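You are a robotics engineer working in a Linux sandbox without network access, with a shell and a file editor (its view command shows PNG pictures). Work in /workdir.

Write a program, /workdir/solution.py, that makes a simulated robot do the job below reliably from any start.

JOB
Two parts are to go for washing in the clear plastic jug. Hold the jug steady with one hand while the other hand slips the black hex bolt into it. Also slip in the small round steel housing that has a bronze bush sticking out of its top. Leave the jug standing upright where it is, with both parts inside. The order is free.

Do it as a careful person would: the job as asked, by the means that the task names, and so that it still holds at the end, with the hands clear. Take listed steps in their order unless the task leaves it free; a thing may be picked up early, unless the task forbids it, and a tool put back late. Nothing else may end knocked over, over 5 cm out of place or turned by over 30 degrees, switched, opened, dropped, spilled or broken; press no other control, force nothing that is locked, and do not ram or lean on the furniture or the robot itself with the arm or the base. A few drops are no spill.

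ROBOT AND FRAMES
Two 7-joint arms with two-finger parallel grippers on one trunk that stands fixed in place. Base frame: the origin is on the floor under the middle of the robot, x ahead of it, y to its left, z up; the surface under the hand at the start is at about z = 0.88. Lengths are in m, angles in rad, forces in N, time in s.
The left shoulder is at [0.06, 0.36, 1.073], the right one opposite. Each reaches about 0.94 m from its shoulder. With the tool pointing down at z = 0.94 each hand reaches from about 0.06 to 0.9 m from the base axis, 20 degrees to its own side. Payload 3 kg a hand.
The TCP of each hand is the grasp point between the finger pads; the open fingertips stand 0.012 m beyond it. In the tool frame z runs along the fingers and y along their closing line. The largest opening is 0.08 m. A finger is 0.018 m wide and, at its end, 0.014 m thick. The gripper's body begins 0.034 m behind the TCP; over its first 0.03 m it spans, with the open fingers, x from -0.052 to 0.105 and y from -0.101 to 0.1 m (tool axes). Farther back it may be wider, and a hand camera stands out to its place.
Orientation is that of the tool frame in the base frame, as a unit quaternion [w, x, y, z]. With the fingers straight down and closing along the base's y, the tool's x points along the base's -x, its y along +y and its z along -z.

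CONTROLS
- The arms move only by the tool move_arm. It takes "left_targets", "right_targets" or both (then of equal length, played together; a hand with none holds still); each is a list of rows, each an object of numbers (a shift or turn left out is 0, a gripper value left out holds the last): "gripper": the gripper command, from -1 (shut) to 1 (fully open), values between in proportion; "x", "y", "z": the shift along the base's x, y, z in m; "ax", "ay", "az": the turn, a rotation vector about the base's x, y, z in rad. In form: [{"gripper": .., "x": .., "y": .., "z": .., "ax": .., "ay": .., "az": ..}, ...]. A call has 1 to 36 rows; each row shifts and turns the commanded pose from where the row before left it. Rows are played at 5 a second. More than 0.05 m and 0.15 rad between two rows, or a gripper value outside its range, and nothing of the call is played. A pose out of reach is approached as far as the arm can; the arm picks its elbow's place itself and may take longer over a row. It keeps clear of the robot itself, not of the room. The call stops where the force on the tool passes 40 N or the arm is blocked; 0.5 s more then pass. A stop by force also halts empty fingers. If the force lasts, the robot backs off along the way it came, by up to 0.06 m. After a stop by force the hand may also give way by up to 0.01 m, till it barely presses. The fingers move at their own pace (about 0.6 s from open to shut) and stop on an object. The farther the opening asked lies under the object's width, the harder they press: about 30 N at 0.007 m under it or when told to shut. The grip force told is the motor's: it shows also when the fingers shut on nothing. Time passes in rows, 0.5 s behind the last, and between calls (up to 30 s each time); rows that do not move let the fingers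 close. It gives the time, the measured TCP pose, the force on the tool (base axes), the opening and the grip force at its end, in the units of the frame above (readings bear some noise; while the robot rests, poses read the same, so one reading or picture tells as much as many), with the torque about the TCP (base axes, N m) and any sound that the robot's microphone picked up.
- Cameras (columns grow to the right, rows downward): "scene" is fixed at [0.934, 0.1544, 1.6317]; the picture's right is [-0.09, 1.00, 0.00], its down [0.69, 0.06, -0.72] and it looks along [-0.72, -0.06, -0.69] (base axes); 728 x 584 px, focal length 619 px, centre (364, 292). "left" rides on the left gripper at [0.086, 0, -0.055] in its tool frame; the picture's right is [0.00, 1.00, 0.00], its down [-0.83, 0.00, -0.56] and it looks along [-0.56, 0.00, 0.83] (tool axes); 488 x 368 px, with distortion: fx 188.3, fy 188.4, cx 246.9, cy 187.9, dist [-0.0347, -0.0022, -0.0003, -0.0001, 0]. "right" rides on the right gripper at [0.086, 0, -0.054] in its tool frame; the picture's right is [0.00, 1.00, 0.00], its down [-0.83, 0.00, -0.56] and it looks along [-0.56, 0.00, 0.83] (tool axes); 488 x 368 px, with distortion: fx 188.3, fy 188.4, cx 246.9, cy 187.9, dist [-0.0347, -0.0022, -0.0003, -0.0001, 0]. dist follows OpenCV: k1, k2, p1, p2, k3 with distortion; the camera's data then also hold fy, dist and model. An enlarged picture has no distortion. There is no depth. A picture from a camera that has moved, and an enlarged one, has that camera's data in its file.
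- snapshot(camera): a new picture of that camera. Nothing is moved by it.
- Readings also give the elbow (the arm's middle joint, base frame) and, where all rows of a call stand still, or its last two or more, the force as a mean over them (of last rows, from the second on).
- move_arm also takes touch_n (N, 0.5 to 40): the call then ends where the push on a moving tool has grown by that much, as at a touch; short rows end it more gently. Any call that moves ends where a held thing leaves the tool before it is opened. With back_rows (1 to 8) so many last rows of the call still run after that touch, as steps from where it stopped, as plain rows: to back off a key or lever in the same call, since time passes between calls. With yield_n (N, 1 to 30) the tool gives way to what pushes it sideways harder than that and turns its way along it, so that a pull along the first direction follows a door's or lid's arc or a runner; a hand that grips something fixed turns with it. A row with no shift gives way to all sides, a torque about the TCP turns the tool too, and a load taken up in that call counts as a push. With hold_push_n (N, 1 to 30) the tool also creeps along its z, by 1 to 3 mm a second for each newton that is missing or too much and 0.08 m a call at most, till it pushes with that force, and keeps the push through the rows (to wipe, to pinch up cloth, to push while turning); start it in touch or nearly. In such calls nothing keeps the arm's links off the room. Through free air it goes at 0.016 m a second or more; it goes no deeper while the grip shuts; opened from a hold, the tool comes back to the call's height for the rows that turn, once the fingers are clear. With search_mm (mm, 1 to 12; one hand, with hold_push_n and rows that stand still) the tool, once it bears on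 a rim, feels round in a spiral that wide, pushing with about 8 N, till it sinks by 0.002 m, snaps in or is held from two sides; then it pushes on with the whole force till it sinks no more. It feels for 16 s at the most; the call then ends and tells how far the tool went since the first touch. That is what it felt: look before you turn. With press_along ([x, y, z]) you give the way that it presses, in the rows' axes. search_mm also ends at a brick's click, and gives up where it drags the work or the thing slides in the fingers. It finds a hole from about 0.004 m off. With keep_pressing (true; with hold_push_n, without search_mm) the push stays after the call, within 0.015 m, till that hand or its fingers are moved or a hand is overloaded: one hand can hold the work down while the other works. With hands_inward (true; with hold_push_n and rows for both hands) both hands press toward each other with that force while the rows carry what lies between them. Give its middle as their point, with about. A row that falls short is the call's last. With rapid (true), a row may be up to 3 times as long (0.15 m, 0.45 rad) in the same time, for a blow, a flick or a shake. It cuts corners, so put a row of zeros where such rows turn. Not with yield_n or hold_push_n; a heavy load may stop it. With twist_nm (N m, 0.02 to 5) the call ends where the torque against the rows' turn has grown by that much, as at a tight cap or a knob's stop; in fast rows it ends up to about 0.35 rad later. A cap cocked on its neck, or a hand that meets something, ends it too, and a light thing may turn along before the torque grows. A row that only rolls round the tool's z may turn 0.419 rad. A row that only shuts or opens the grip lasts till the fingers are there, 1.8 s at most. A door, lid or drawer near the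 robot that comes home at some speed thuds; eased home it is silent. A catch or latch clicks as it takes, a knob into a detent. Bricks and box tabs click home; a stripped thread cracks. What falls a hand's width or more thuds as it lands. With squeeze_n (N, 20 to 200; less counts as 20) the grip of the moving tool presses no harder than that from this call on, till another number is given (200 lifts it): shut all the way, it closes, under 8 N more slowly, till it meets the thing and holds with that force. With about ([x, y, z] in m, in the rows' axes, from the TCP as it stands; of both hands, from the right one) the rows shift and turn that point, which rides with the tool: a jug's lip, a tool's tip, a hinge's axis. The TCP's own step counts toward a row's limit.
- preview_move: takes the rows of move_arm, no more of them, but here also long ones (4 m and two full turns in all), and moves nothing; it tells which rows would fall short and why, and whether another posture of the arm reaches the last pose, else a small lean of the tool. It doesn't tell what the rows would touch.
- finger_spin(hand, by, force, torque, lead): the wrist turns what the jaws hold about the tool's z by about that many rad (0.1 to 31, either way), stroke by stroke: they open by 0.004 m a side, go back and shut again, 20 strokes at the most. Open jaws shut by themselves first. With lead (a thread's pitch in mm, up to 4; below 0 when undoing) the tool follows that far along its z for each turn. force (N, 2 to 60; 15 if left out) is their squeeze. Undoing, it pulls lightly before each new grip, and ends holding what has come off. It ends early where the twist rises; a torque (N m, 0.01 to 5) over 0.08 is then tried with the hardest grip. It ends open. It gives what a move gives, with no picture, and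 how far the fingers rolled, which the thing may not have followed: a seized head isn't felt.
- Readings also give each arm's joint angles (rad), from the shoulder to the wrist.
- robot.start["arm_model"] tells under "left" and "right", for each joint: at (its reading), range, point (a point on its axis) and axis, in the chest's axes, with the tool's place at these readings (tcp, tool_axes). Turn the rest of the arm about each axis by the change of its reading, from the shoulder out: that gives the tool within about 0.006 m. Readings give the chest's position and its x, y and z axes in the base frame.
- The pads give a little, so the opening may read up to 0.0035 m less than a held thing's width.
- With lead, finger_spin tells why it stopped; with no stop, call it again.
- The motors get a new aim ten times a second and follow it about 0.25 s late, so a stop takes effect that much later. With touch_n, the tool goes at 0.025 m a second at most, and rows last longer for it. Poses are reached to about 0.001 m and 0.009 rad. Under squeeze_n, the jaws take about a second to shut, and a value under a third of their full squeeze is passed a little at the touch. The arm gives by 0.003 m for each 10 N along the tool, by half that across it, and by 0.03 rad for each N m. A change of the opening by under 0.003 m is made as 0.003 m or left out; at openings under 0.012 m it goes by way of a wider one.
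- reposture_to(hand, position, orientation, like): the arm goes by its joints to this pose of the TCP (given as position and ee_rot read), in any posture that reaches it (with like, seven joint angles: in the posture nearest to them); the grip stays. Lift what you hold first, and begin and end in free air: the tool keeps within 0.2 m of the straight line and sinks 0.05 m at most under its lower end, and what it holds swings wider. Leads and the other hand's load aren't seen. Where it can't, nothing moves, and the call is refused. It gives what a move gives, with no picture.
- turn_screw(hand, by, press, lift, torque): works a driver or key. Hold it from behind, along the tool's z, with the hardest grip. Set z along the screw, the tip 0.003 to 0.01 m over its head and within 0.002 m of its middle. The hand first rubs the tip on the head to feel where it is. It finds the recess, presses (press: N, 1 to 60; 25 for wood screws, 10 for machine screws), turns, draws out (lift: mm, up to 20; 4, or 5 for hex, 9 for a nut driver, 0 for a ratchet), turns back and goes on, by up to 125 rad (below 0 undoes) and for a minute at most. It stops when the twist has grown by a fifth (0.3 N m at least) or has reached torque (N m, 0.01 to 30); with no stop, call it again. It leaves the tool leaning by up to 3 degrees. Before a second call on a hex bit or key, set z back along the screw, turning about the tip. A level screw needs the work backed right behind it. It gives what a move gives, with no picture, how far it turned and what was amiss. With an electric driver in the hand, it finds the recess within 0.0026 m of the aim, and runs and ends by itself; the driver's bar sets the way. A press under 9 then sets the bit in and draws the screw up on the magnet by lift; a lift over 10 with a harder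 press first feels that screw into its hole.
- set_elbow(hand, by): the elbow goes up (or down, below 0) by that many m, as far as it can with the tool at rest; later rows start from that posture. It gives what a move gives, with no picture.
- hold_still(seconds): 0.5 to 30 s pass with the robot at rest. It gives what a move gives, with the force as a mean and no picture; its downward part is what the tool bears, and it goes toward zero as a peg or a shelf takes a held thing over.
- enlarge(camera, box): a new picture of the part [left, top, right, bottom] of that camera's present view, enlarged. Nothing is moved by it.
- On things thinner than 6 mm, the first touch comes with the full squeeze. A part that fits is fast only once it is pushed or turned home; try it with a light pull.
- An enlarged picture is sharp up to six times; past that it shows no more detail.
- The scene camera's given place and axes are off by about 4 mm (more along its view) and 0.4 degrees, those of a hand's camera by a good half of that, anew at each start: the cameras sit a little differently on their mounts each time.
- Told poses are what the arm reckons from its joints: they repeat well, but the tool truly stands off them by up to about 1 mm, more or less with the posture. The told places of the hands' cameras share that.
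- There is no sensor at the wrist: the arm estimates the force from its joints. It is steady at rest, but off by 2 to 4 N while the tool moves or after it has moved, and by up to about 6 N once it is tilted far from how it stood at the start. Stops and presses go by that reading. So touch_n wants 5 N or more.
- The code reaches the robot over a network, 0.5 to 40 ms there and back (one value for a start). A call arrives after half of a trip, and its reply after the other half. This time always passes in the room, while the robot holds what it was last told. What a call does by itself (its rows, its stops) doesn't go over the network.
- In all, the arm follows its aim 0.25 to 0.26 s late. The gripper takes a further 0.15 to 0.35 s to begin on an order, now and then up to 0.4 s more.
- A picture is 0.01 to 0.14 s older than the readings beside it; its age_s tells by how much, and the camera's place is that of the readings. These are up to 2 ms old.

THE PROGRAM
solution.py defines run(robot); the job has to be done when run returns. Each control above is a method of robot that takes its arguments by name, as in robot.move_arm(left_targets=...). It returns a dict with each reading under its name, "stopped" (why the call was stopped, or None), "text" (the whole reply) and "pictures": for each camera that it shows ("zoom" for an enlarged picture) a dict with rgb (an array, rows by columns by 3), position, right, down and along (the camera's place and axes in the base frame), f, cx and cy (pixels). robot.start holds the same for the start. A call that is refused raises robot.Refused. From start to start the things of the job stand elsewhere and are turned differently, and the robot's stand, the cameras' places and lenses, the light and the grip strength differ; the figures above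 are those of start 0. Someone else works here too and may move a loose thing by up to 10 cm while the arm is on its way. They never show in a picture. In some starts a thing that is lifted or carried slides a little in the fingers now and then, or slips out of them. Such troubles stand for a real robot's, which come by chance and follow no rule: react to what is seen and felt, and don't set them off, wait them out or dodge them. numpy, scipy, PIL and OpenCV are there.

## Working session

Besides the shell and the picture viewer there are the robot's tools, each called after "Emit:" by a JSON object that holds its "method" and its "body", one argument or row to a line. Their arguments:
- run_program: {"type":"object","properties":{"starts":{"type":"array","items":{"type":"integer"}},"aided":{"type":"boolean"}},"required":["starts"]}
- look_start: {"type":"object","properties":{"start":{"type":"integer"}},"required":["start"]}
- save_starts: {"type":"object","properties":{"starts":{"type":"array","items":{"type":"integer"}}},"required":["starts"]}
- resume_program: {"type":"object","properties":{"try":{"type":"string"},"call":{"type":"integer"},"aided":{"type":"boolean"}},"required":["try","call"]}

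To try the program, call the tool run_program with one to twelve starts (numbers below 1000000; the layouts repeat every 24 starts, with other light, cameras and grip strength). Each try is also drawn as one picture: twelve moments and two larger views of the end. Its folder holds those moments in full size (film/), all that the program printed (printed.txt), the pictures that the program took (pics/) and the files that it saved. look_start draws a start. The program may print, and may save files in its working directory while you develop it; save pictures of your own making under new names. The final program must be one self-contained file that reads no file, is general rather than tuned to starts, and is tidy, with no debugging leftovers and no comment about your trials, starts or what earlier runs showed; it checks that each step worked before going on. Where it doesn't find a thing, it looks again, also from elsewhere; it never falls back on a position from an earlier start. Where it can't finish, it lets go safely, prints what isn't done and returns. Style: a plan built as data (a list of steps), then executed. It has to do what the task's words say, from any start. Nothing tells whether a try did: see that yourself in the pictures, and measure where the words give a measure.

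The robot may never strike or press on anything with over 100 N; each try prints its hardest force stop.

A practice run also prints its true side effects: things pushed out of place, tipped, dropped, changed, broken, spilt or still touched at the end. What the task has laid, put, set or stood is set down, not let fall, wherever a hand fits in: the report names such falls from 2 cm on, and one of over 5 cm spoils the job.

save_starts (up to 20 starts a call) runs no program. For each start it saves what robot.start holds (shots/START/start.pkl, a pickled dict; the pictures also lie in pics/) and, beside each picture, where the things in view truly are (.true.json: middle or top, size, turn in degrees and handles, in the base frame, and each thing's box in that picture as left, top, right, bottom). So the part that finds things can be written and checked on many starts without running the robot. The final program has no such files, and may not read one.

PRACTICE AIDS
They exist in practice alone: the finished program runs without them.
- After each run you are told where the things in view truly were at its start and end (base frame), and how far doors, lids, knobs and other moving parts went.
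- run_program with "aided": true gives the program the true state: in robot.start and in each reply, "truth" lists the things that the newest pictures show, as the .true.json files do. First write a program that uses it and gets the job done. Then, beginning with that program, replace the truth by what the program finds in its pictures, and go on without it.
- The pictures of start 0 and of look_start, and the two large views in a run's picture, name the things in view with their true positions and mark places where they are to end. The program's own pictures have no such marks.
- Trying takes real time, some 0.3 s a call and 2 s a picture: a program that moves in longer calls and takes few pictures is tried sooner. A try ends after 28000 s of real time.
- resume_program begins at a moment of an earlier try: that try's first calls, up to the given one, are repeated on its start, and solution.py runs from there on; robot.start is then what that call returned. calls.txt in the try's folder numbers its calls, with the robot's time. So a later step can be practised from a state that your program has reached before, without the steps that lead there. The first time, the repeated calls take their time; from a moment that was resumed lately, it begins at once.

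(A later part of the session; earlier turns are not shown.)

Emit:
{"method": "run_program", "body": {
  "starts": [0,1,2,4,10,12,13,14],
  "aided": true
}}

```text
start 0: the program ran to its end; ended at 88 s after 74 calls; force stops 0; side effects: none; picture: runs/011_start0/film.png
truly, at the start (base frame, m): measuring jug middle [0.415, 0.005, 0.952], turned -175.0 degrees; hex bolt middle [0.562, 0.102, 0.888], turned 89.0 degrees; bush housing middle [0.371, 0.277, 0.895], turned -12.0 degrees; left bronze bush middle [0.371, 0.277, 0.913], slid to 0.0 (shut 0.0, open 0.016); lock washer middle [0.517, 0.261, 0.883], turned 147.0 degrees; lock washer middle [0.517, 0.233, 0.883], turned 178.0 degrees; long shaft key middle [0.524, 0.448, 0.893], turned 89.0 degrees; lock washer middle [0.515, 0.203, 0.883], turned -142.0 degrees; scouring sponge middle [0.55, -0.225, 0.896]; lock washer middle [0.514, 0.169, 0.883], turned 75.0 degrees
truly, at the end (base frame, m): measuring jug middle [0.415, 0.005, 0.952], turned -175.0 degrees; hex bolt middle [0.562, 0.103, 0.888], turned 89.0 degrees; bush housing middle [0.369, 0.273, 0.895], turned -12.0 degrees; lock washer middle [0.512, 0.107, 0.883], turned -35.0 degrees; lock washer middle [0.514, 0.137, 0.883], turned 22.0 degrees; lock washer middle [0.514, 0.169, 0.883], turned 75.0 degrees; lock washer middle [0.515, 0.203, 0.883], turned -142.0 degrees; lock washer middle [0.517, 0.233, 0.883], turned 178.0 degrees; retaining ring middle [0.696, 0.146, 0.881], turned 90.0 degrees; lock washer middle [0.517, 0.261, 0.883], turned 147.0 degrees; left bronze bush middle [0.369, 0.273, 0.913], slid to 0.0 (shut 0.0, open 0.016); back-up plate middle [0.672, 0.339, 0.887], turned 90.0 degrees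; scouring sponge middle [0.55, -0.225, 0.896]; retaining ring middle [0.889, 0.146, 0.881], turned 90.0 degrees; long shaft key middle [0.524, 0.448, 0.893], turned 89.0 degrees; back-up plate middle [0.895, 0.339, 0.887], turned 90.0 degrees
truly, parts that move: left bronze bush slides from 0 (shut) to 16 (open) mm: 0 at the start, 0 to 0 on the way, 0 at the end
, 1.6] w 0.0398 0.0 q [ 0.161  0.171  0.323  2.122 -0.073  0.86   0.513] stop None 
 left t 59.0 err [ 0.3 -0.4  0.2] 0.4 F [-0.8, -1.8, 1.0] w 0.0398 0.0 q [ 0.171  0.26   0.309  2.154 -0.117  0.744  0.532] stop None 
 left t 59.7 err [ 0.3 -0.1 -0.1] 0.4 F [-0.4, -0.3, 1.4] w 0.0398 0.1 q [ 0.178  0.318  0.295  2.168 -0.136  0.672  0.552] stop None 
 grip left t 61.3 w 0.0113 29.9 F [-0.6, 0.2, 0.9] None 
   REL shut t 61.3 [-0.4 -0.1 -5.1] tilt 86 w 0.0113 29.9 Fz 0.9
   REL [0, 0, 0.05] None t 62.6 [-0.3 -0.6 -4.9] tilt 86 w 0.0113 29.6 Fz 0.6
   REL [0, 0.1, 0] None t 64.1 [-0.3  0.  -4.5] tilt 86 w 0.0113 29.4 Fz -0.1
   REL [0, -0.1, 0] None t 65.6 [ 0.2 -0.3 -4.9] tilt 86 w 0.0113 29.5 Fz 0.7
   REL [0, 0, 0.05] None t 66.9 [ 0.3 -0.2 -4.4] tilt 86 w 0.0113 30.2 Fz -0.4
   REL [0, 0, -0.09] None t 68.6 [-0.1 -0.3 -5.2] tilt 86 w 0.0113 29.6 Fz 0.5
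 left t 69.5 err [-0.3 -0.4 -0.4] 0.3 F [-2.4, -0.5, 0.8] w 0.0113 30.4 q [ 0.195  0.318  0.281  2.164 -0.14   0.679  0.557] stop None 
 grip left t 71.1 w 0.0403 0.1 F [-2.3, -0.4, 1.4] None 
 left t 72.0 err [0.8 0.3 0.1] 0.3 F [-0.7, -1.3, 0.7] w 0.0403 0.1 q [ 0.176  0.173  0.305  2.126 -0.072  0.848  0.503] stop None 
===== hex bolt
 grip left t 73.1 w 0.0403 0.0 F [-0.9, -1.6, 0.2] None 
 left t 73.8 err [ 0.2 -0.3  0.2] 0.3 F [-0.7, -1.3, 0.1] w 0.0403 0.1 q [ 0.178  0.173  0.305  2.124 -0.072  0.852  0.504] stop None 
 left t 74.9 err [0.  0.1 0. ] 0.4 F [0.4, -0.9, -0.4] w 0.0403 0.0 q [ 0.185  0.258  0.293  2.157 -0.101  0.74   0.532] stop None 
 left t 75.7 err [-0.1 -0.1 -0.6] 0.3 F [1.4, -0.3, 1.5] w 0.0403 0.0 q [ 0.199  0.318  0.279  2.161 -0.138  0.682  0.559] stop None 
 grip left t 77.4 w 0.0113 29.7 F [1.2, -0.4, 1.6] None 
   REL shut t 77.4 [ 0.3  0.  -5. ] tilt 86 w 0.0113 29.7 Fz 1.6
   REL [0, 0, 0.05] None t 78.8 [ 0.  -0.6 -4.7] tilt 86 w 0.0113 30.0 Fz 1.2
   REL [0, 0.1, 0] None t 80.3 [-0.1 -0.2 -4.2] tilt 87 w 0.0113 30.0 Fz 1.0
   REL [0, -0.1, 0] None t 81.8 [ 0.4  0.  -3.6] tilt 87 w 0.0113 29.8 Fz 1.3
   REL [0, 0, 0.05] None t 83.1 [-0.4 -0.6 -4.6] tilt 88 w 0.0113 29.3 Fz 0.6
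   REL [0, 0, -0.09] None t 84.8 [-0.3 -0.3 -4.4] tilt 89 w 0.0113 30.0 Fz -0.6
 left t 85.8 err [0.  0.5 0.4] 0.5 F [0.8, -0.4, 0.3] w 0.0113 30.1 q [ 0.166  0.318  0.311  2.168 -0.162  0.674  0.567] stop None 
 grip left t 87.3 w 0.0403 0.0 F [0.8, -0.3, 0.9] None 
 left t 88.2 err [-0.2  0.1 -1.1] 0.5 F [0.2, 1.8, 1.1] w 0.0403 0.2 q [ 0.141  0.173  0.342  2.128 -0.068  0.85   0.51 ] stop None

start 1: the program ran to its end; ended at 84 s after 70 calls; force stops 0; side effects: none; picture: runs/011_start1/film.png
truly, at the start (base frame, m): measuring jug middle [0.767, -0.138, 0.952], turned -160.0 degrees; hex bolt middle [0.562, 0.052, 0.888], turned 89.0 degrees; bush housing middle [0.408, 0.183, 0.895], turned 135.0 degrees; scouring sponge middle [0.55, -0.275, 0.896]; lock washer middle [0.517, 0.184, 0.883], turned 178.0 degrees; lock washer middle [0.517, 0.212, 0.883], turned 147.0 degrees; lock washer middle [0.514, 0.153, 0.883], turned -142.0 degrees; lock washer middle [0.514, 0.119, 0.883], turned 75.0 degrees; left bronze bush middle [0.408, 0.183, 0.913], slid to 0.0 (shut 0.0, open 0.016); back-up plate middle [0.672, 0.289, 0.887], turned 90.0 degrees; lock washer middle [0.514, 0.087, 0.883], turned 22.0 degrees; retaining ring middle [0.696, 0.096, 0.881], turned 90.0 degrees; lock washer middle [0.512, 0.057, 0.883], turned -35.0 degrees; long shaft key middle [0.524, 0.398, 0.893], turned 89.0 degrees; red shop rag middle [0.582, -0.447, 0.883], its own corners [[0.655, -0.536, 0.883], [0.67, -0.379, 0.883], [0.514, -0.361, 0.886], [0.498, -0.517, 0.883]], 100% lying open; oil brush middle [0.42, -0.362, 0.884], turned -98.0 degrees
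truly, at the end (base frame, m): measuring jug middle [0.767, -0.138, 0.952], turned -160.0 degrees; hex bolt middle [0.561, 0.052, 0.888], turned 89.0 degrees; bush housing middle [0.408, 0.277, 0.895], turned 132.0 degrees; lock washer middle [0.512, 0.057, 0.883], turned -35.0 degrees; lock washer middle [0.514, 0.087, 0.883], turned 22.0 degrees; lock washer middle [0.514, 0.119, 0.883], turned 75.0 degrees; lock washer middle [0.514, 0.153, 0.883], turned -142.0 degrees; lock washer middle [0.517, 0.184, 0.883], turned 178.0 degrees; retaining ring middle [0.696, 0.096, 0.881], turned 90.0 degrees; lock washer middle [0.517, 0.212, 0.883], turned 147.0 degrees; back-up plate middle [0.672, 0.289, 0.887], turned 90.0 degrees; left bronze bush middle [0.408, 0.277, 0.913], slid to 0.0 (shut 0.0, open 0.016); scouring sponge middle [0.55, -0.275, 0.896]; retaining ring middle [0.889, 0.096, 0.881], turned 90.0 degrees; long shaft key middle [0.524, 0.398, 0.893], turned 89.0 degrees; back-up plate middle [0.895, 0.289, 0.887], turned 90.0 degrees
truly, parts that move: left bronze bush slides from 0 (shut) to 16 (open) mm: 0 at the start, 0 to 0 on the way, 0 at the end
 0.314  0.246  2.068 -0.117  0.764  0.614] stop None 
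 left t 55.2 err [ 0.9  0.  -0.4] 0.1 F [2.2, 0.2, -3.3] w 0.04 0.1 q [ 0.318  0.375  0.237  2.068 -0.131  0.714  0.62 ] stop None 
 grip left t 56.7 w 0.0113 26.4 F [-1.6, -0.9, -1.1] None 
   REL shut t 56.7 [-0.8  0.  -5.5] tilt 86 w 0.0113 26.4 Fz -1.1
   REL [0, 0, 0.05] None t 58.0 [-0.7  0.  -5.8] tilt 86 w 0.0113 26.0 Fz -2.4
   REL [0, 0.1, 0] None t 59.5 [ 0.   0.1 -4.8] tilt 86 w 0.0113 25.8 Fz -2.6
   REL [0, -0.1, 0] None t 61.0 [ 0.3 -0.1 -5.7] tilt 86 w 0.0113 25.7 Fz -0.3
   REL [0, 0, 0.05] None t 62.4 [ 0.1 -0.4 -5.6] tilt 86 w 0.0113 26.4 Fz -3.4
   REL [0, 0, -0.09] None t 64.1 [ 0.  -0.2 -4.9] tilt 86 w 0.0113 26.0 Fz -1.4
 left t 65.4 err [-0.2 -0.3  0.1] 0.3 F [0.1, 1.8, 1.5] w 0.0113 26.5 q [ 0.325  0.372  0.232  2.07  -0.131  0.714  0.621] stop stopped in row 1 (left hand): the force on the tool changed by as much as was asked; the commanded pose now lies on the row's line, as far along as the tool got 
 grip left t 67.1 w 0.0403 0.1 F [0.1, 1.6, 1.4] None 
 left t 68.0 err [0.3 0.3 0.4] 0.2 F [-0.5, 0.0, -1.6] w 0.0403 0.0 q [ 0.309  0.236  0.253  2.033 -0.079  0.878  0.586] stop None 
===== hex bolt
 grip left t 69.2 w 0.0403 0.1 F [-0.4, -0.6, -1.3] None 
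 left t 69.9 err [ 0.1 -0.3 -0.9] 0.2 F [-0.7, -0.6, -0.3] w 0.0403 0.1 q [ 0.309  0.236  0.253  2.037 -0.079  0.876  0.588] stop None 
 left t 70.8 err [0.1 0.8 0. ] 0.3 F [0.0, -2.1, -0.9] w 0.0403 0.0 q [ 0.316  0.318  0.241  2.063 -0.101  0.778  0.6  ] stop None 
 left t 71.5 err [-0.3 -0.7  0.5] 0.3 F [-1.5, 0.5, -0.5] w 0.0403 0.1 q [ 0.328  0.368  0.229  2.077 -0.129  0.705  0.623] stop None 
 grip left t 73.1 w 0.0113 26.0 F [-0.3, 0.5, -1.1] None 
   REL shut t 73.1 [ 0.3 -0.2 -5.6] tilt 86 w 0.0113 26.0 Fz -1.1
   REL [0, 0, 0.05] None t 74.4 [ 0.4 -0.1 -5. ] tilt 86 w 0.0113 26.1 Fz -1.7
   REL [0, 0.1, 0] None t 75.9 [ 0.5 -0.1 -5.8] tilt 86 w 0.0113 26.0 Fz -2.3
   REL [0, -0.1, 0] None t 77.4 [ 0.3 -0.3 -5.3] tilt 87 w 0.0112 25.7 Fz -1.8
   REL [0, 0, 0.05] None t 78.7 [ 0.8  0.2 -5.5] tilt 87 w 0.0112 25.9 Fz -4.3
   REL [0, 0, -0.09] None t 80.5 [ 0.  -0.5 -4.5] tilt 87 w 0.0112 25.9 Fz -2.0
 left t 81.4 err [0.  0.3 0.1] 0.4 F [0.8, 2.1, 0.1] w 0.0112 26.4 q [ 0.332  0.367  0.223  2.082 -0.127  0.7    0.62 ] stop None 
 grip left t 82.9 w 0.0402 0.0 F [1.7, 2.0, -1.0] None 
 left t 83.8 err [-0.4  0.  -0.2] 0.3 F [0.9, -2.1, -1.9] w 0.0402 0.1 q [ 0.314  0.234  0.246  2.037 -0.068  0.88   0.579] stop None

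start 2: the program ran to its end; ended at 86 s after 72 calls; force stops 0; side effects: none; picture: runs/011_start2/film.png
truly, at the start (base frame, m): measuring jug middle [0.719, -0.045, 0.952], turned -180.0 degrees; hex bolt middle [0.562, 0.052, 0.888], turned 89.0 degrees; bush housing middle [0.421, -0.103, 0.895], turned 100.0 degrees; scouring sponge middle [0.55, -0.275, 0.896]
truly, at the end (base frame, m): measuring jug middle [0.719, -0.045, 0.952], turned -180.0 degrees; hex bolt middle [0.562, 0.053, 0.888], turned 89.0 degrees; bush housing middle [0.435, -0.088, 0.895], turned 98.0 degrees; lock washer middle [0.512, 0.057, 0.883], turned -35.0 degrees; lock washer middle [0.514, 0.087, 0.883], turned 22.0 degrees; lock washer middle [0.514, 0.119, 0.883], turned 75.0 degrees; lock washer middle [0.515, 0.153, 0.883], turned -142.0 degrees; lock washer middle [0.517, 0.183, 0.883], turned 178.0 degrees; retaining ring middle [0.696, 0.096, 0.881], turned 90.0 degrees; lock washer middle [0.517, 0.211, 0.883], turned 147.0 degrees; left bronze bush middle [0.435, -0.088, 0.913], slid to 0.0 (shut 0.0, open 0.016); back-up plate middle [0.672, 0.289, 0.887], turned 90.0 degrees; scouring sponge middle [0.55, -0.275, 0.896]; retaining ring middle [0.889, 0.096, 0.881], turned 90.0 degrees; long shaft key middle [0.524, 0.398, 0.893], turned 89.0 degrees; back-up plate middle [0.895, 0.289, 0.887], turned 90.0 degrees
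truly, parts that move: left bronze bush slides from 0 (shut) to 16 (open) mm: 0 at the start, 0 to 0 on the way, 0 at the end
8] w 0.04 0.0 q [ 0.264  0.319  0.295  2.068 -0.134  0.768  0.623] stop None 
 left t 57.8 err [ 0.4 -0.4  0.9] 0.2 F [-1.8, 1.7, 1.6] w 0.04 0.1 q [ 0.274  0.375  0.281  2.072 -0.159  0.71   0.641] stop None 
 grip left t 59.3 w 0.0112 34.8 F [-1.8, 1.6, 0.6] None 
   REL shut t 59.3 [-0.1  0.2 -6. ] tilt 86 w 0.0112 34.8 Fz 0.6
   REL [0, 0, 0.05] None t 60.6 [-0.3  0.1 -6.2] tilt 85 w 0.0112 35.0 Fz -2.5
   REL [0, 0.1, 0] None t 62.1 [ 0.4  0.3 -7.4] tilt 86 w 0.0112 34.6 Fz 1.0
   REL [0, -0.1, 0] None t 63.7 [ 0.   0.  -7.5] tilt 86 w 0.0112 34.7 Fz 1.2
   REL [0, 0, 0.05] None t 65.0 [ 0.5  0.4 -7.3] tilt 86 w 0.0112 35.0 Fz -0.9
   REL [0, 0, -0.09] None t 66.7 [ 0.   0.4 -8.2] tilt 86 w 0.0112 35.2 Fz 0.5
 left t 67.9 err [ 0.1 -0.5  3.3] 0.1 F [-1.5, 4.1, 3.7] w 0.0112 34.3 q [ 0.284  0.372  0.272  2.07  -0.152  0.717  0.637] stop stopped in row 1 (left hand): the force on the tool changed by as much as was asked; the commanded pose now lies on the row's line, as far along as the tool got 
 grip left t 69.4 w 0.04 0.0 F [-0.8, 1.3, 1.8] None 
 left t 70.4 err [-0.1 -0.2 -0.6] 0.3 F [0.3, 1.6, 1.6] w 0.04 0.0 q [ 0.265  0.237  0.298  2.026 -0.086  0.894  0.592] stop None 
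===== hex bolt
 grip left t 71.5 w 0.04 0.0 F [-0.7, 0.9, 1.5] None 
 left t 72.2 err [-0.1  0.5  0.5] 0.5 F [-1.2, 0.0, 0.6] w 0.04 0.1 q [ 0.267  0.234  0.293  2.039 -0.091  0.873  0.613] stop None 
 left t 73.2 err [ 0.5 -0.7  0.2] 0.3 F [-2.2, 0.9, 1.6] w 0.04 0.0 q [ 0.278  0.323  0.281  2.058 -0.122  0.78   0.634] stop None 
 left t 74.0 err [-0.2  0.8 -0.4] 0.4 F [-0.7, 0.6, -0.4] w 0.04 0.1 q [ 0.284  0.375  0.269  2.073 -0.145  0.714  0.639] stop None 
 grip left t 75.5 w 0.0112 35.0 F [-0.9, 0.4, -0.2] None 
   REL shut t 75.5 [ 0.3  0.2 -4.9] tilt 86 w 0.0112 35.0 Fz -0.2
   REL [0, 0, 0.05] None t 76.9 [ 0.1  0.4 -4.1] tilt 88 w 0.0109 34.6 Fz -0.3
   REL [0, 0.1, 0] None t 78.5 [ 0.   0.3 -3.2] tilt 88 w 0.0112 34.8 Fz 0.2
   REL [0, -0.1, 0] None t 80.1 [ 0.4 -0.3 -4. ] tilt 88 w 0.0112 34.8 Fz -0.4
   REL [0, 0, 0.05] None t 81.4 [ 0.2  0.2 -4. ] tilt 89 w 0.0112 34.7 Fz -0.9
   REL [0, 0, -0.09] None t 83.1 [ 0.1  0.7 -4.1] tilt 88 w 0.0112 35.5 Fz 1.3
 left t 84.0 err [0.  0.4 0.1] 0.4 F [0.3, 1.7, 2.2] w 0.0112 35.8 q [ 0.298  0.372  0.255  2.073 -0.15   0.712  0.653] stop None 
 grip left t 85.5 w 0.04 0.1 F [0.3, 1.7, 2.7] None 
 left t 86.5 err [ 0.  -0.7 -0.3] 0.4 F [-1.8, 0.6, -1.1] w 0.04 0.0 q [ 0.276  0.237  0.283  2.037 -0.077  0.876  0.604] stop None

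start 4: the program ran to its end; ended at 94 s after 79 calls; force stops 0; side effects: none; picture: runs/011_start4/film.png
truly, at the start (base frame, m): measuring jug middle [0.549, -0.038, 0.952], turned 162.0 degrees; hex bolt middle [0.662, 0.102, 0.888], turned 89.0 degrees; bush housing middle [0.533, 0.294, 0.895], turned -160.0 degrees; left bronze bush middle [0.533, 0.294, 0.913], slid to 0.0 (shut 0.0, open 0.016); lock washer middle [0.617, 0.261, 0.883], turned 147.0 degrees; lock washer middle [0.617, 0.233, 0.883], turned 178.0 degrees; long shaft key middle [0.624, 0.448, 0.893], turned 89.0 degrees; lock washer middle [0.615, 0.203, 0.883], turned -142.0 degrees; lock washer middle [0.614, 0.169, 0.883], turned 75.0 degrees; scouring sponge middle [0.65, -0.225, 0.896]; lock washer middle [0.614, 0.137, 0.883], turned 22.0 degrees; back-up plate middle [0.772, 0.339, 0.887], turned 90.0 degrees
truly, at the end (base frame, m): measuring jug middle [0.549, -0.038, 0.952], turned 162.0 degrees; hex bolt middle [0.662, 0.102, 0.888], turned 89.0 degrees; bush housing middle [0.534, 0.294, 0.895], turned -160.0 degrees; lock washer middle [0.612, 0.107, 0.883], turned -35.0 degrees; lock washer middle [0.614, 0.137, 0.883], turned 22.0 degrees; lock washer middle [0.614, 0.169, 0.883], turned 75.0 degrees; lock washer middle [0.615, 0.203, 0.883], turned -142.0 degrees; lock washer middle [0.617, 0.233, 0.883], turned 178.0 degrees; retaining ring middle [0.796, 0.146, 0.881], turned 90.0 degrees; lock washer middle [0.617, 0.261, 0.883], turned 147.0 degrees; left bronze bush middle [0.534, 0.294, 0.913], slid to 0.0 (shut 0.0, open 0.016); back-up plate middle [0.772, 0.339, 0.887], turned 90.0 degrees; scouring sponge middle [0.65, -0.225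, 0.896]; retaining ring middle [0.989, 0.146, 0.881], turned 90.0 degrees; long shaft key middle [0.624, 0.448, 0.893], turned 89.0 degrees; back-up plate middle [0.995, 0.339, 0.887], turned 90.0 degrees
truly, parts that move: left bronze bush slides from 0 (shut) to 16 (open) mm: 0 at the start, 0 to 0 on the way, 0 at the end
] 0.3 F [1.0, 1.4, 1.7] w 0.0397 0.0 q [ 0.218  0.428  0.213  1.744 -0.106  0.984  0.457] stop None 
 left t 64.6 err [-0.4  1.1  0.2] 0.7 F [0.7, 0.2, 0.5] w 0.0397 0.0 q [ 0.192  0.492  0.239  1.791 -0.155  0.871  0.478] stop None 
 left t 65.3 err [ 0.4 -1.   0.4] 0.2 F [1.1, 0.1, 1.0] w 0.0397 0.1 q [ 0.195  0.545  0.232  1.791 -0.157  0.824  0.487] stop None 
 grip left t 66.8 w 0.011 41.0 F [1.0, 0.1, -0.2] None 
   REL shut t 66.8 [-0.4  0.3 -5.1] tilt 86 w 0.011 41.0 Fz -0.2
   REL [0, 0, 0.05] None t 68.2 [ 0.2 -0.2 -5.3] tilt 86 w 0.011 40.9 Fz -1.7
   REL [0, 0.1, 0] None t 69.7 [ 0.1  0.  -4.7] tilt 86 w 0.011 40.6 Fz -0.8
   REL [0, -0.1, 0] None t 71.2 [-0.3  0.  -5.1] tilt 86 w 0.011 40.9 Fz -0.7
   REL [0, 0, 0.05] None t 72.5 [-0.1  0.1 -5.2] tilt 86 w 0.011 41.2 Fz -2.7
   REL [0, 0, -0.09] None t 74.3 [-0.2  0.4 -4.9] tilt 86 w 0.011 41.6 Fz 0.0
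 left t 75.2 err [ 0.3 -0.4  0.3] 0.4 F [0.0, -0.7, 0.2] w 0.011 41.2 q [ 0.211  0.539  0.215  1.798 -0.152  0.817  0.485] stop None 
 grip left t 76.9 w 0.04 0.0 F [0.0, -0.5, 1.0] None 
 left t 77.8 err [-0.3  0.9  0.2] 0.2 F [0.1, -0.5, -0.7] w 0.04 0.1 q [ 0.199  0.426  0.232  1.751 -0.113  0.983  0.459] stop None 
===== hex bolt
 grip left t 79.0 w 0.04 0.1 F [-0.3, -0.6, -0.1] None 
 left t 79.8 err [ 0.7 -0.1 -0.1] 0.4 F [-0.5, -0.2, -0.3] w 0.04 0.0 q [ 0.199  0.426  0.232  1.754 -0.117  0.97   0.456] stop None 
 left t 80.7 err [-0.2 -0.8  0.4] 0.2 F [0.2, 0.2, -0.3] w 0.04 0.0 q [ 0.209  0.494  0.22   1.785 -0.134  0.876  0.469] stop None 
 left t 81.4 err [-0.2  0.7 -0.3] 0.5 F [2.2, -0.4, -0.8] w 0.04 0.1 q [ 0.218  0.543  0.206  1.791 -0.15   0.829  0.487] stop None 
 grip left t 82.9 w 0.011 41.1 F [1.9, -0.1, -0.8] None 
   REL shut t 82.9 [ 0.1  0.2 -4.8] tilt 86 w 0.011 41.1 Fz -0.8
   REL [0, 0, 0.05] None t 84.3 [ 0.1  0.7 -4.1] tilt 86 w 0.011 41.2 Fz -0.7
   REL [0, 0.1, 0] None t 85.8 [-0.1  0.2 -4.3] tilt 85 w 0.011 41.0 Fz -0.4
   REL [0, -0.1, 0] None t 87.3 [-0.8  0.  -5.1] tilt 86 w 0.011 40.7 Fz -0.4
   REL [0, 0, 0.05] None t 88.7 [-0.8  0.6 -4.3] tilt 86 w 0.011 41.2 Fz 0.4
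   REL [0, 0, -0.09] None t 90.4 [-0.4  0.8 -4.5] tilt 85 w 0.011 40.7 Fz 0.5
 left t 91.3 err [ 0.4  0.  -0.2] 0.3 F [1.3, -0.4, -0.2] w 0.011 41.1 q [ 0.197  0.543  0.23   1.794 -0.161  0.82   0.483] stop None 
 grip left t 92.8 w 0.04 0.1 F [1.5, -0.4, 0.2] None 
 left t 93.8 err [ 0.2 -0.1 -0.1] 0.3 F [1.5, -0.6, -1.9] w 0.04 0.1 q [ 0.185  0.428  0.248  1.752 -0.124  0.974  0.461] stop None

start 10: the program ran to its end; ended at 92 s after 79 calls; force stops 1, the hardest at 40 N; side effects: none; picture: runs/011_start10/film.png
truly, at the start (base frame, m): measuring jug middle [0.749, -0.186, 0.952], turned -160.0 degrees; hex bolt middle [0.662, 0.002, 0.888], turned 89.0 degrees; bush housing middle [0.506, 0.026, 0.895], turned -111.0 degrees; oil brush middle [0.52, -0.412, 0.884], turned -98.0 degrees; scouring sponge middle [0.65, -0.325, 0.896]; left bronze bush middle [0.506, 0.026, 0.913], slid to 0.0 (shut 0.0, open 0.016); oil pot middle [0.51, -0.59, 0.917], turned 90.0 degrees; red shop rag middle [0.682, -0.497, 0.883], its own corners [[0.754, -0.586, 0.883], [0.77, -0.429, 0.883], [0.614, -0.412, 0.886], [0.598, -0.568, 0.883]], 100% lying open; lock washer middle [0.615, 0.103, 0.883], turned -142.0 degrees; lock washer middle [0.617, 0.133, 0.883], turned 178.0 degrees; lock washer middle [0.617, 0.161, 0.883], turned 147.0 degrees; lock washer middle [0.614, 0.069, 0.883], turned 75.0 degrees; degreaser spray middle [0.5, -0.73, 0.992], turned 70.0 degrees; lock washer middle [0.614, 0.037, 0.883], turned 22.0 degrees; lock washer middle [0.612, 0.007, 0.883], turned -35.0 degrees
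truly, at the end (base frame, m): measuring jug middle [0.749, -0.186, 0.952], turned -160.0 degrees; hex bolt middle [0.661, 0.001, 0.888], turned 89.0 degrees; bush housing middle [0.506, 0.027, 0.895], turned -111.0 degrees; lock washer middle [0.612, 0.007, 0.883], turned -35.0 degrees; lock washer middle [0.614, 0.037, 0.883], turned 22.0 degrees; lock washer middle [0.614, 0.069, 0.883], turned 75.0 degrees; lock washer middle [0.615, 0.103, 0.883], turned -142.0 degrees; lock washer middle [0.617, 0.133, 0.883], turned 178.0 degrees; left bronze bush middle [0.506, 0.027, 0.913], slid to 0.0 (shut 0.0, open 0.016); retaining ring middle [0.796, 0.046, 0.881], turned 90.0 degrees; lock washer middle [0.617, 0.161, 0.883], turned 147.0 degrees; back-up plate middle [0.772, 0.239, 0.887], turned 90.0 degrees; scouring sponge middle [0.65, -0.325, 0.896]; retaining ring middle [0.989, 0.046, 0.881], turned 90.0 degrees; long shaft key middle [0.624, 0.348, 0.893], turned 89.0 degrees; oil brush middle [0.52, -0.412, 0.884], turned -98.0 degrees
truly, parts that move: left bronze bush slides from 0 (shut) to 16 (open) mm: 0 at the start, 0 to 0 on the way, 0 at the end
623  0.197  1.569 -0.147  0.962  0.602] stop None 
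 left t 64.8 err [ 0.   0.  -1.2] 0.8 F [-2.4, -0.8, -2.1] w 0.0398 0.1 q [ 0.375  0.679  0.195  1.559 -0.143  0.93   0.6  ] stop stopped in row 1 (left hand): the force on the tool passed its limit at 40 N (the readings are from after the stop); the commanded pose is now the measured one 
 grip left t 66.3 w 0.011 40.0 F [-1.8, -0.9, -1.5] None 
   REL shut t 66.3 [-0.1  0.  -4.1] tilt 86 w 0.011 40.0 Fz -1.5
   REL [0, 0, 0.05] None t 67.6 [ 0.1  0.4 -4. ] tilt 86 w 0.011 40.3 Fz -2.1
   REL [0, 0.1, 0] None t 69.1 [ 0.6  0.4 -4.1] tilt 86 w 0.011 40.1 Fz -1.4
   REL [0, -0.1, 0] None t 70.6 [ 0.6  0.2 -4.1] tilt 86 w 0.011 40.0 Fz -1.5
   REL [0, 0, 0.05] None t 71.9 [ 0.6 -0.4 -4.2] tilt 86 w 0.011 40.2 Fz -1.0
   REL [0, 0, -0.09] None t 73.6 [ 0.  -0.2 -3.6] tilt 86 w 0.011 39.8 Fz -1.1
 left t 74.5 err [0.2 0.3 1. ] 0.4 F [-0.6, -1.3, -1.5] w 0.011 40.2 q [ 0.389  0.67   0.18   1.567 -0.145  0.922  0.606] stop None 
 grip left t 75.8 w 0.0401 0.0 F [-1.3, -0.2, -0.9] None 
 left t 76.7 err [-0.1  0.9 -0.2] 0.4 F [-1.7, -0.1, -1.2] w 0.0401 0.0 q [ 0.38   0.564  0.194  1.527 -0.117  1.058  0.588] stop None 
===== hex bolt
 grip left t 77.8 w 0.0401 0.1 F [-1.7, -0.3, -1.3] None 
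 left t 78.5 err [-0.2 -0.8 -0.7] 0.3 F [-1.0, -0.8, -0.7] w 0.0401 0.1 q [ 0.384  0.567  0.194  1.525 -0.119  1.056  0.592] stop None 
 left t 79.4 err [0.5 0.2 1.1] 0.4 F [-0.3, 0.6, 0.0] w 0.0401 0.0 q [ 0.387  0.632  0.185  1.546 -0.127  0.981  0.593] stop None 
 left t 80.2 err [-0.1  0.  -0.1] 0.4 F [-1.4, -0.7, -0.7] w 0.0401 0.1 q [ 0.394  0.672  0.176  1.566 -0.143  0.918  0.597] stop None 
 grip left t 81.9 w 0.011 40.1 F [-1.5, -0.7, -1.1] None 
   REL shut t 81.9 [ 0.  -0.1 -4.6] tilt 86 w 0.011 40.1 Fz -1.1
   REL [0, 0, 0.05] None t 83.2 [-0.5  0.1 -4.5] tilt 86 w 0.011 40.2 Fz -3.1
   REL [0, 0.1, 0] None t 84.7 [-0.8  0.4 -4.8] tilt 86 w 0.011 40.1 Fz -0.9
   REL [0, -0.1, 0] None t 86.2 [-0.6 -0.5 -4.8] tilt 85 w 0.011 39.8 Fz -1.6
   REL [0, 0, 0.05] None t 87.5 [ 0.1  0.1 -4.8] tilt 85 w 0.011 39.8 Fz -1.0
   REL [0, 0, -0.09] None t 89.2 [ 0.1 -0.4 -4.9] tilt 85 w 0.011 39.9 Fz -1.1
 left t 90.2 err [-0.6  0.  -0.2] 0.5 F [-0.4, -0.8, -1.8] w 0.011 39.7 q [ 0.403  0.67   0.166  1.566 -0.133  0.922  0.6  ] stop None 
 grip left t 91.5 w 0.0401 0.1 F [0.0, -0.1, -1.1] None 
 left t 92.4 err [ 0.4 -0.1  0.5] 0.4 F [-1.0, -0.5, -1.0] w 0.0401 0.0 q [ 0.394  0.564  0.18   1.527 -0.112  1.058  0.578] stop None

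start 12: the program ran to its end; ended at 94 s after 77 calls; force stops 2, the hardest at 40 N; side effects: none; picture: runs/011_start12/film.png
truly, at the start (base frame, m): measuring jug middle [0.743, -0.164, 0.952], turned -179.0 degrees; hex bolt middle [0.612, 0.002, 0.888], turned 89.0 degrees; bush housing middle [0.587, -0.161, 0.895], turned -130.0 degrees; lock washer middle [0.567, 0.133, 0.883], turned 178.0 degrees; lock washer middle [0.567, 0.161, 0.883], turned 147.0 degrees; lock washer middle [0.565, 0.103, 0.883], turned -142.0 degrees; lock washer middle [0.564, 0.069, 0.883], turned 75.0 degrees; lock washer middle [0.564, 0.037, 0.883], turned 22.0 degrees; lock washer middle [0.562, 0.007, 0.883], turned -35.0 degrees; back-up plate middle [0.722, 0.239, 0.887], turned 90.0 degrees; retaining ring middle [0.746, 0.046, 0.881], turned 90.0 degrees; long shaft key middle [0.574, 0.348, 0.893], turned 89.0 degrees; scouring sponge middle [0.6, -0.325, 0.896]
truly, at the end (base frame, m): measuring jug middle [0.743, -0.164, 0.952], turned -179.0 degrees; hex bolt middle [0.612, 0.003, 0.888], turned 89.0 degrees; bush housing middle [0.586, -0.157, 0.895], turned -131.0 degrees; lock washer middle [0.562, 0.007, 0.883], turned -35.0 degrees; lock washer middle [0.564, 0.037, 0.883], turned 22.0 degrees; lock washer middle [0.564, 0.069, 0.883], turned 75.0 degrees; lock washer middle [0.565, 0.103, 0.883], turned -142.0 degrees; lock washer middle [0.567, 0.133, 0.883], turned 178.0 degrees; retaining ring middle [0.746, 0.046, 0.881], turned 90.0 degrees; left bronze bush middle [0.586, -0.157, 0.913], slid to 0.0 (shut 0.0, open 0.016); lock washer middle [0.567, 0.161, 0.883], turned 147.0 degrees; back-up plate middle [0.722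, 0.239, 0.887], turned 90.0 degrees; scouring sponge middle [0.6, -0.325, 0.896]; retaining ring middle [0.939, 0.046, 0.881], turned 90.0 degrees; long shaft key middle [0.574, 0.348, 0.893], turned 89.0 degrees; back-up plate middle [0.945, 0.239, 0.887], turned 90.0 degrees
truly, parts that move: left bronze bush slides from 0 (shut) to 16 (open) mm: 0 at the start, 0 to 0 on the way, 0 at the end
7  1.784 -0.096  0.822  0.616] stop None 
 grip left t 66.8 w 0.0112 37.9 F [-1.5, -1.2, 1.1] None 
   REL shut t 66.8 [ 0.3  0.9 -6. ] tilt 86 w 0.0112 37.9 Fz 1.1
   REL [0, 0, 0.05] None t 68.1 [ 0.1  0.7 -5.5] tilt 86 w 0.0112 37.9 Fz -1.4
   REL [0, 0.1, 0] None t 69.6 [ 0.1  1.1 -5.9] tilt 86 w 0.0112 38.6 Fz -0.8
   REL [0, -0.1, 0] None t 71.1 [ 0.2  0.3 -5.4] tilt 86 w 0.0112 37.7 Fz 0.7
   REL [0, 0, 0.05] None t 72.4 [ 0.1  0.8 -5.2] tilt 86 w 0.0112 38.1 Fz -0.4
   REL [0, 0, -0.09] None t 74.1 [ 0.2  0.9 -6. ] tilt 86 w 0.0112 37.9 Fz 0.7
 left t 75.4 err [0.2 0.  0.3] 0.3 F [-1.6, -0.2, 1.4] w 0.0112 37.8 q [ 0.454  0.541  0.134  1.785 -0.089  0.819  0.609] stop stopped in row 1 (left hand): the force on the tool changed by as much as was asked; the commanded pose now lies on the row's line, as far along as the tool got 
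 grip left t 76.9 w 0.0402 0.1 F [-1.6, 0.3, 1.3] None 
 left t 77.8 err [ 0.1 -0.2  0.4] 0.4 F [-1.4, -0.3, 0.3] w 0.0402 0.0 q [ 0.447  0.428  0.145  1.738 -0.068  0.979  0.606] stop None 
===== hex bolt
 grip left t 78.9 w 0.0402 0.0 F [-1.2, -0.3, -0.2] None 
 left t 79.6 err [-0.2  0.1  0.1] 0.4 F [-0.6, -1.6, 0.1] w 0.0402 0.1 q [ 0.45   0.426  0.143  1.742 -0.077  0.979  0.602] stop None 
 left t 80.5 err [ 0.1  0.4 -0.1] 0.2 F [-0.5, -0.9, 2.3] w 0.0402 0.0 q [ 0.45   0.494  0.138  1.775 -0.082  0.878  0.609] stop None 
 left t 81.6 err [-0.5  0.8 -0.6] 0.5 F [-1.0, -0.5, 1.3] w 0.0402 0.1 q [ 0.454  0.543  0.133  1.782 -0.089  0.829  0.613] stop stopped in row 1 (left hand): the force on the tool passed its limit at 40 N (the readings are from after the stop); the commanded pose is now the measured one 
 grip left t 83.1 w 0.011 37.8 F [-1.3, -0.3, 1.7] None 
   REL shut t 83.1 [ 0.5  0.2 -4.7] tilt 86 w 0.011 37.8 Fz 1.7
   REL [0, 0, 0.05] None t 84.4 [ 1.2  0.3 -4.2] tilt 86 w 0.011 38.1 Fz -1.9
   REL [0, 0.1, 0] None t 85.9 [ 1.4  0.1 -4.4] tilt 86 w 0.011 38.5 Fz 0.6
   REL [0, -0.1, 0] None t 87.5 [ 0.7  0.1 -4.5] tilt 86 w 0.011 38.2 Fz -0.6
   REL [0, 0, 0.05] None t 88.8 [ 0.7  0.9 -4.1] tilt 86 w 0.011 37.7 Fz -1.8
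   REL [0, 0, -0.09] None t 90.5 [ 1.   0.5 -4.5] tilt 86 w 0.011 38.2 Fz 1.4
 left t 91.4 err [-0.6  0.2  0.1] 0.5 F [-1.6, 0.0, 0.1] w 0.011 37.7 q [ 0.457  0.538  0.131  1.789 -0.099  0.819  0.621] stop None 
 grip left t 93.1 w 0.04 0.0 F [-1.8, -0.1, 0.8] None 
 left t 94.0 err [0.  0.3 0. ] 0.1 F [-1.3, -1.2, -0.2] w 0.04 0.1 q [ 0.445  0.424  0.147  1.745 -0.07   0.976  0.6  ] stop None

start 13: the program ran to its end; ended at 91 s after 76 calls; force stops 0; side effects: none; picture: runs/011_start13/film.png
truly, at the start (base frame, m): measuring jug middle [0.751, -0.2, 0.952], turned -176.0 degrees; hex bolt middle [0.562, 0.002, 0.888], turned 89.0 degrees; bush housing middle [0.394, 0.212, 0.895], turned -22.0 degrees; scouring sponge middle [0.55, -0.325, 0.896]; red shop rag middle [0.582, -0.497, 0.883], its own corners [[0.655, -0.586, 0.883], [0.67, -0.429, 0.883], [0.514, -0.411, 0.886], [0.498, -0.567, 0.883]], 100% lying open; oil brush middle [0.42, -0.412, 0.884], turned -98.0 degrees; left bronze bush middle [0.394, 0.212, 0.913], slid to 0.0 (shut 0.0, open 0.016)
truly, at the end (base frame, m): measuring jug middle [0.751, -0.2, 0.952], turned -176.0 degrees; hex bolt middle [0.562, 0.0, 0.888], turned 88.0 degrees; bush housing middle [0.397, 0.272, 0.895], turned -20.0 degrees; lock washer middle [0.512, 0.007, 0.883], turned -35.0 degrees; lock washer middle [0.514, 0.037, 0.883], turned 22.0 degrees; lock washer middle [0.514, 0.069, 0.883], turned 75.0 degrees; lock washer middle [0.515, 0.103, 0.883], turned -142.0 degrees; lock washer middle [0.517, 0.134, 0.883], turned 178.0 degrees; retaining ring middle [0.696, 0.046, 0.881], turned 90.0 degrees; lock washer middle [0.517, 0.162, 0.883], turned 147.0 degrees;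 back-up plate middle [0.672, 0.239, 0.887], turned 90.0 degrees; left bronze bush middle [0.397, 0.272, 0.913], slid to 0.0 (shut 0.0, open 0.016); scouring sponge middle [0.55, -0.325, 0.896]; retaining ring middle [0.889, 0.046, 0.881], turned 90.0 degrees; long shaft key middle [0.524, 0.348, 0.893], turned 89.0 degrees; red shop rag middle [0.582, -0.497, 0.883], its own corners [[0.655, -0.586, 0.883], [0.67, -0.429, 0.883], [0.514, -0.411, 0.886], [0.498, -0.567, 0.883]], 100% lying open
truly, parts that move: left bronze bush slides from 0 (shut) to 16 (open) mm: 0 at the start, 0 to 0 on the way, 0 at the end
0.0398 0.0 q [ 0.337  0.398  0.3    1.946 -0.152  0.822  0.696] stop None 
 left t 62.3 err [ 0.8 -0.5 -0.6] 0.3 F [-0.5, 0.1, -0.5] w 0.0398 0.1 q [ 0.353  0.45   0.281  1.958 -0.182  0.754  0.726] stop None 
 grip left t 63.8 w 0.011 38.8 F [-0.2, -0.1, -0.3] None 
   REL shut t 63.8 [-0.5 -0.2 -4.7] tilt 86 w 0.011 38.8 Fz -0.3
   REL [0, 0, 0.05] None t 65.1 [-0.5  0.1 -4.7] tilt 86 w 0.011 38.7 Fz -1.4
   REL [0, 0.1, 0] None t 66.6 [-0.8  0.3 -4.6] tilt 87 w 0.011 39.4 Fz -1.3
   REL [0, -0.1, 0] None t 68.1 [-0.3  0.3 -3.6] tilt 87 w 0.011 38.9 Fz -1.3
   REL [0, 0, 0.05] None t 69.5 [ 0.1  0.1 -4.2] tilt 87 w 0.011 38.8 Fz -1.7
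   REL [0, 0, -0.09] None t 71.2 [ 0.1 -0.2 -3.8] tilt 87 w 0.011 38.8 Fz -1.0
 left t 72.1 err [ 0.2 -0.1  0.3] 0.4 F [0.2, 0.0, -1.0] w 0.011 38.9 q [ 0.356  0.447  0.278  1.958 -0.166  0.759  0.705] stop None 
 grip left t 73.6 w 0.04 0.0 F [0.1, -0.1, -0.3] None 
 left t 74.5 err [ 0.1  0.3 -0.6] 0.3 F [0.5, 0.0, -1.4] w 0.04 0.2 q [ 0.342  0.319  0.297  1.922 -0.119  0.916  0.684] stop None 
===== hex bolt
 grip left t 75.6 w 0.04 0.1 F [0.4, 0.6, -1.1] None 
 left t 76.3 err [-0.3 -0.7 -0.3] 0.2 F [0.2, 1.2, -0.8] w 0.04 0.0 q [ 0.344  0.323  0.3    1.915 -0.122  0.92   0.667] stop None 
 left t 77.2 err [0.3 0.4 0.3] 0.4 F [-0.9, -0.9, -0.1] w 0.04 0.1 q [ 0.351  0.4    0.286  1.943 -0.145  0.824  0.679] stop None 
 left t 78.0 err [-0.2  0.   0.9] 0.3 F [-0.5, -0.3, -0.2] w 0.04 0.0 q [ 0.365  0.445  0.271  1.958 -0.173  0.754  0.7  ] stop None 
 grip left t 79.7 w 0.0112 38.8 F [0.0, -0.4, 0.3] None 
   REL shut t 79.7 [ 0.2  0.1 -6. ] tilt 86 w 0.0112 38.8 Fz 0.3
   REL [0, 0, 0.05] None t 81.0 [ 0.  -0.1 -6.1] tilt 86 w 0.0112 39.2 Fz -1.4
   REL [0, 0.1, 0] None t 82.5 [-0.2 -0.1 -6.1] tilt 86 w 0.0112 39.2 Fz -0.2
   REL [0, -0.1, 0] None t 84.0 [-0.3 -0.4 -5.8] tilt 86 w 0.0112 38.9 Fz -0.5
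   REL [0, 0, 0.05] None t 85.3 [ 0.  -0.1 -7.8] tilt 86 w 0.011 38.8 Fz -2.3
   REL [0, 0, -0.09] None t 87.0 [-0.2 -0.1 -7.3] tilt 86 w 0.011 38.4 Fz 0.6
 left t 88.2 err [ 0.3 -0.1  3. ] 0.2 F [0.1, -0.2, 0.9] w 0.011 38.9 q [ 0.37   0.443  0.265  1.955 -0.162  0.761  0.691] stop stopped in row 1 (left hand): the force on the tool changed by as much as was asked; the commanded pose now lies on the row's line, as far along as the tool got 
 grip left t 89.8 w 0.04 0.1 F [0.2, -0.1, 0.6] None 
 left t 90.7 err [-0.6 -0.4 -0.2] 0.5 F [0.3, 0.0, -0.5] w 0.04 0.0 q [ 0.356  0.319  0.288  1.909 -0.11   0.932  0.667] stop None

start 14: the program ran to its end; ended at 95 s after 79 calls; force stops 0; side effects: none; picture: runs/011_start14/film.png
truly, at the start (base frame, m): measuring jug middle [0.525, -0.086, 0.952], turned 42.0 degrees; hex bolt middle [0.612, 0.052, 0.888], turned 89.0 degrees; bush housing middle [0.395, 0.17, 0.895], turned 27.0 degrees; long shaft key middle [0.574, 0.398, 0.893], turned 89.0 degrees; back-up plate middle [0.722, 0.289, 0.887], turned 90.0 degrees; lock washer middle [0.567, 0.212, 0.883], turned 147.0 degrees; lock washer middle [0.567, 0.184, 0.883], turned 178.0 degrees; lock washer middle [0.564, 0.153, 0.883], turned -142.0 degrees; scouring sponge middle [0.6, -0.275, 0.896]; flanged taper bushing middle [0.728, 0.5, 0.919], turned 90.0 degrees; oil brush middle [0.47, -0.362, 0.884], turned -98.0 degrees; lock washer middle [0.564, 0.119, 0.883], turned 75.0 degrees; left bronze bush middle [0.395, 0.17, 0.913], slid to 0.0 (shut 0.0, open 0.016); lock washer middle [0.564, 0.087, 0.883], turned 22.0 degrees
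truly, at the end (base frame, m): measuring jug middle [0.527, -0.093, 0.952], turned 20.0 degrees; hex bolt middle [0.612, 0.053, 0.888], turned 89.0 degrees; bush housing middle [0.394, 0.171, 0.895], turned 27.0 degrees; lock washer middle [0.562, 0.058, 0.883], turned -35.0 degrees; lock washer middle [0.564, 0.087, 0.883], turned 22.0 degrees; lock washer middle [0.564, 0.119, 0.883], turned 75.0 degrees; lock washer middle [0.564, 0.153, 0.883], turned -142.0 degrees; lock washer middle [0.567, 0.184, 0.883], turned 178.0 degrees; retaining ring middle [0.746, 0.096, 0.881], turned 90.0 degrees; lock washer middle [0.567, 0.212, 0.883], turned 147.0 degrees; left bronze bush middle [0.394, 0.171, 0.913], slid to 0.0 (shut 0.0, open 0.016); back-up plate middle [0.722, 0.289, 0.887], turned 90.0 degrees; scouring sponge middle [0.6, -0.275, 0.896]; retaining ring middle [0.939, 0.096, 0.881], turned 90.0 degrees; long shaft key middle [0.574, 0.398, 0.893], turned 89.0 degrees; back-up plate middle [0.945, 0.289, 0.887], turned 90.0 degrees
truly, parts that move: left bronze bush slides from 0 (shut) to 16 (open) mm: 0 at the start, 0 to 0 on the way, 0 at the end
.7] w 0.0398 0.0 q [ 0.257  0.367  0.276  1.847 -0.124  0.946  0.578] stop None 
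 left t 66.2 err [ 0.  -0.5  0.3] 0.0 F [1.1, -0.1, 0.6] w 0.0398 0.0 q [ 0.267  0.435  0.264  1.887 -0.147  0.84   0.586] stop None 
 left t 67.1 err [-0.5  0.2 -0.4] 0.2 F [-0.3, -0.3, 0.1] w 0.0398 0.1 q [ 0.276  0.483  0.25   1.897 -0.168  0.782  0.599] stop None 
 grip left t 68.8 w 0.0112 31.1 F [-0.4, 0.2, 0.0] None 
   REL shut t 68.8 [ 0.5  0.8 -5. ] tilt 86 w 0.0112 31.1 Fz 0.0
   REL [0, 0, 0.05] None t 70.1 [ 0.6  0.7 -4.9] tilt 86 w 0.0112 31.4 Fz -1.2
   REL [0, 0.1, 0] None t 71.6 [ 1.1  0.6 -4.9] tilt 86 w 0.0112 31.1 Fz 0.0
   REL [0, -0.1, 0] None t 73.2 [ 0.9  0.9 -5. ] tilt 86 w 0.0112 30.8 Fz 0.1
   REL [0, 0, 0.05] None t 74.5 [ 0.7 -0.1 -4.7] tilt 86 w 0.0112 30.6 Fz -1.0
   REL [0, 0, -0.09] None t 76.2 [ 1.1  0.2 -4.5] tilt 86 w 0.0112 31.2 Fz -0.2
 left t 77.1 err [-0.5 -0.2  0.2] 0.2 F [-0.7, -0.3, 1.3] w 0.0112 31.3 q [ 0.288  0.482  0.239  1.895 -0.159  0.782  0.593] stop None 
 grip left t 78.6 w 0.0403 0.1 F [0.3, -0.2, 1.6] None 
 left t 79.5 err [-0.3  0.4 -0.4] 0.5 F [-0.6, 1.1, 0.7] w 0.0403 0.1 q [ 0.269  0.361  0.262  1.852 -0.108  0.948  0.56 ] stop None 
===== hex bolt
 grip left t 80.7 w 0.0403 0.1 F [-1.9, 0.3, 1.0] None 
 left t 81.4 err [ 0.4  0.2 -0.3] 0.2 F [-2.4, -0.3, 0.5] w 0.0403 0.1 q [ 0.271  0.361  0.258  1.855 -0.115  0.941  0.564] stop None 
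 left t 82.4 err [-0.6 -0.4  0.2] 0.4 F [-0.6, 1.2, 1.2] w 0.0403 0.0 q [ 0.283  0.431  0.244  1.887 -0.138  0.841  0.588] stop None 
 left t 83.2 err [0.9 0.3 1.3] 0.2 F [1.0, -0.2, 0.2] w 0.0403 0.1 q [ 0.288  0.482  0.234  1.894 -0.155  0.785  0.586] stop None 
 grip left t 84.7 w 0.0112 31.0 F [1.1, -0.5, -1.0] None 
   REL shut t 84.7 [-0.7  0.6 -5.6] tilt 86 w 0.0112 31.0 Fz -1.0
   REL [0, 0, 0.05] None t 86.0 [ 0.   0.2 -5.7] tilt 86 w 0.0112 31.0 Fz -1.9
   REL [0, 0.1, 0] None t 87.5 [-0.6  0.8 -5.6] tilt 86 w 0.0112 31.1 Fz -0.2
   REL [0, -0.1, 0] None t 89.0 [-0.7  0.3 -5.2] tilt 86 w 0.0112 30.9 Fz -1.0
   REL [0, 0, 0.05] None t 90.3 [-0.5  0.3 -4.9] tilt 86 w 0.0112 31.0 Fz 0.4
   REL [0, 0, -0.09] None t 92.1 [-0.5  0.6 -5. ] tilt 86 w 0.0112 30.8 Fz 0.7
 left t 93.0 err [0.3 0.1 0.2] 0.2 F [-0.1, 1.5, 0.7] w 0.0112 31.7 q [ 0.265  0.485  0.26   1.895 -0.173  0.784  0.6  ] stop None 
 grip left t 94.5 w 0.0403 0.1 F [-0.2, 1.5, 1.2] None 
 left t 95.5 err [ 0.1  0.2 -0.4] 0.2 F [2.5, 0.9, 0.2] w 0.0403 0.0 q [ 0.25   0.361  0.283  1.855 -0.126  0.942  0.569] stop None
```

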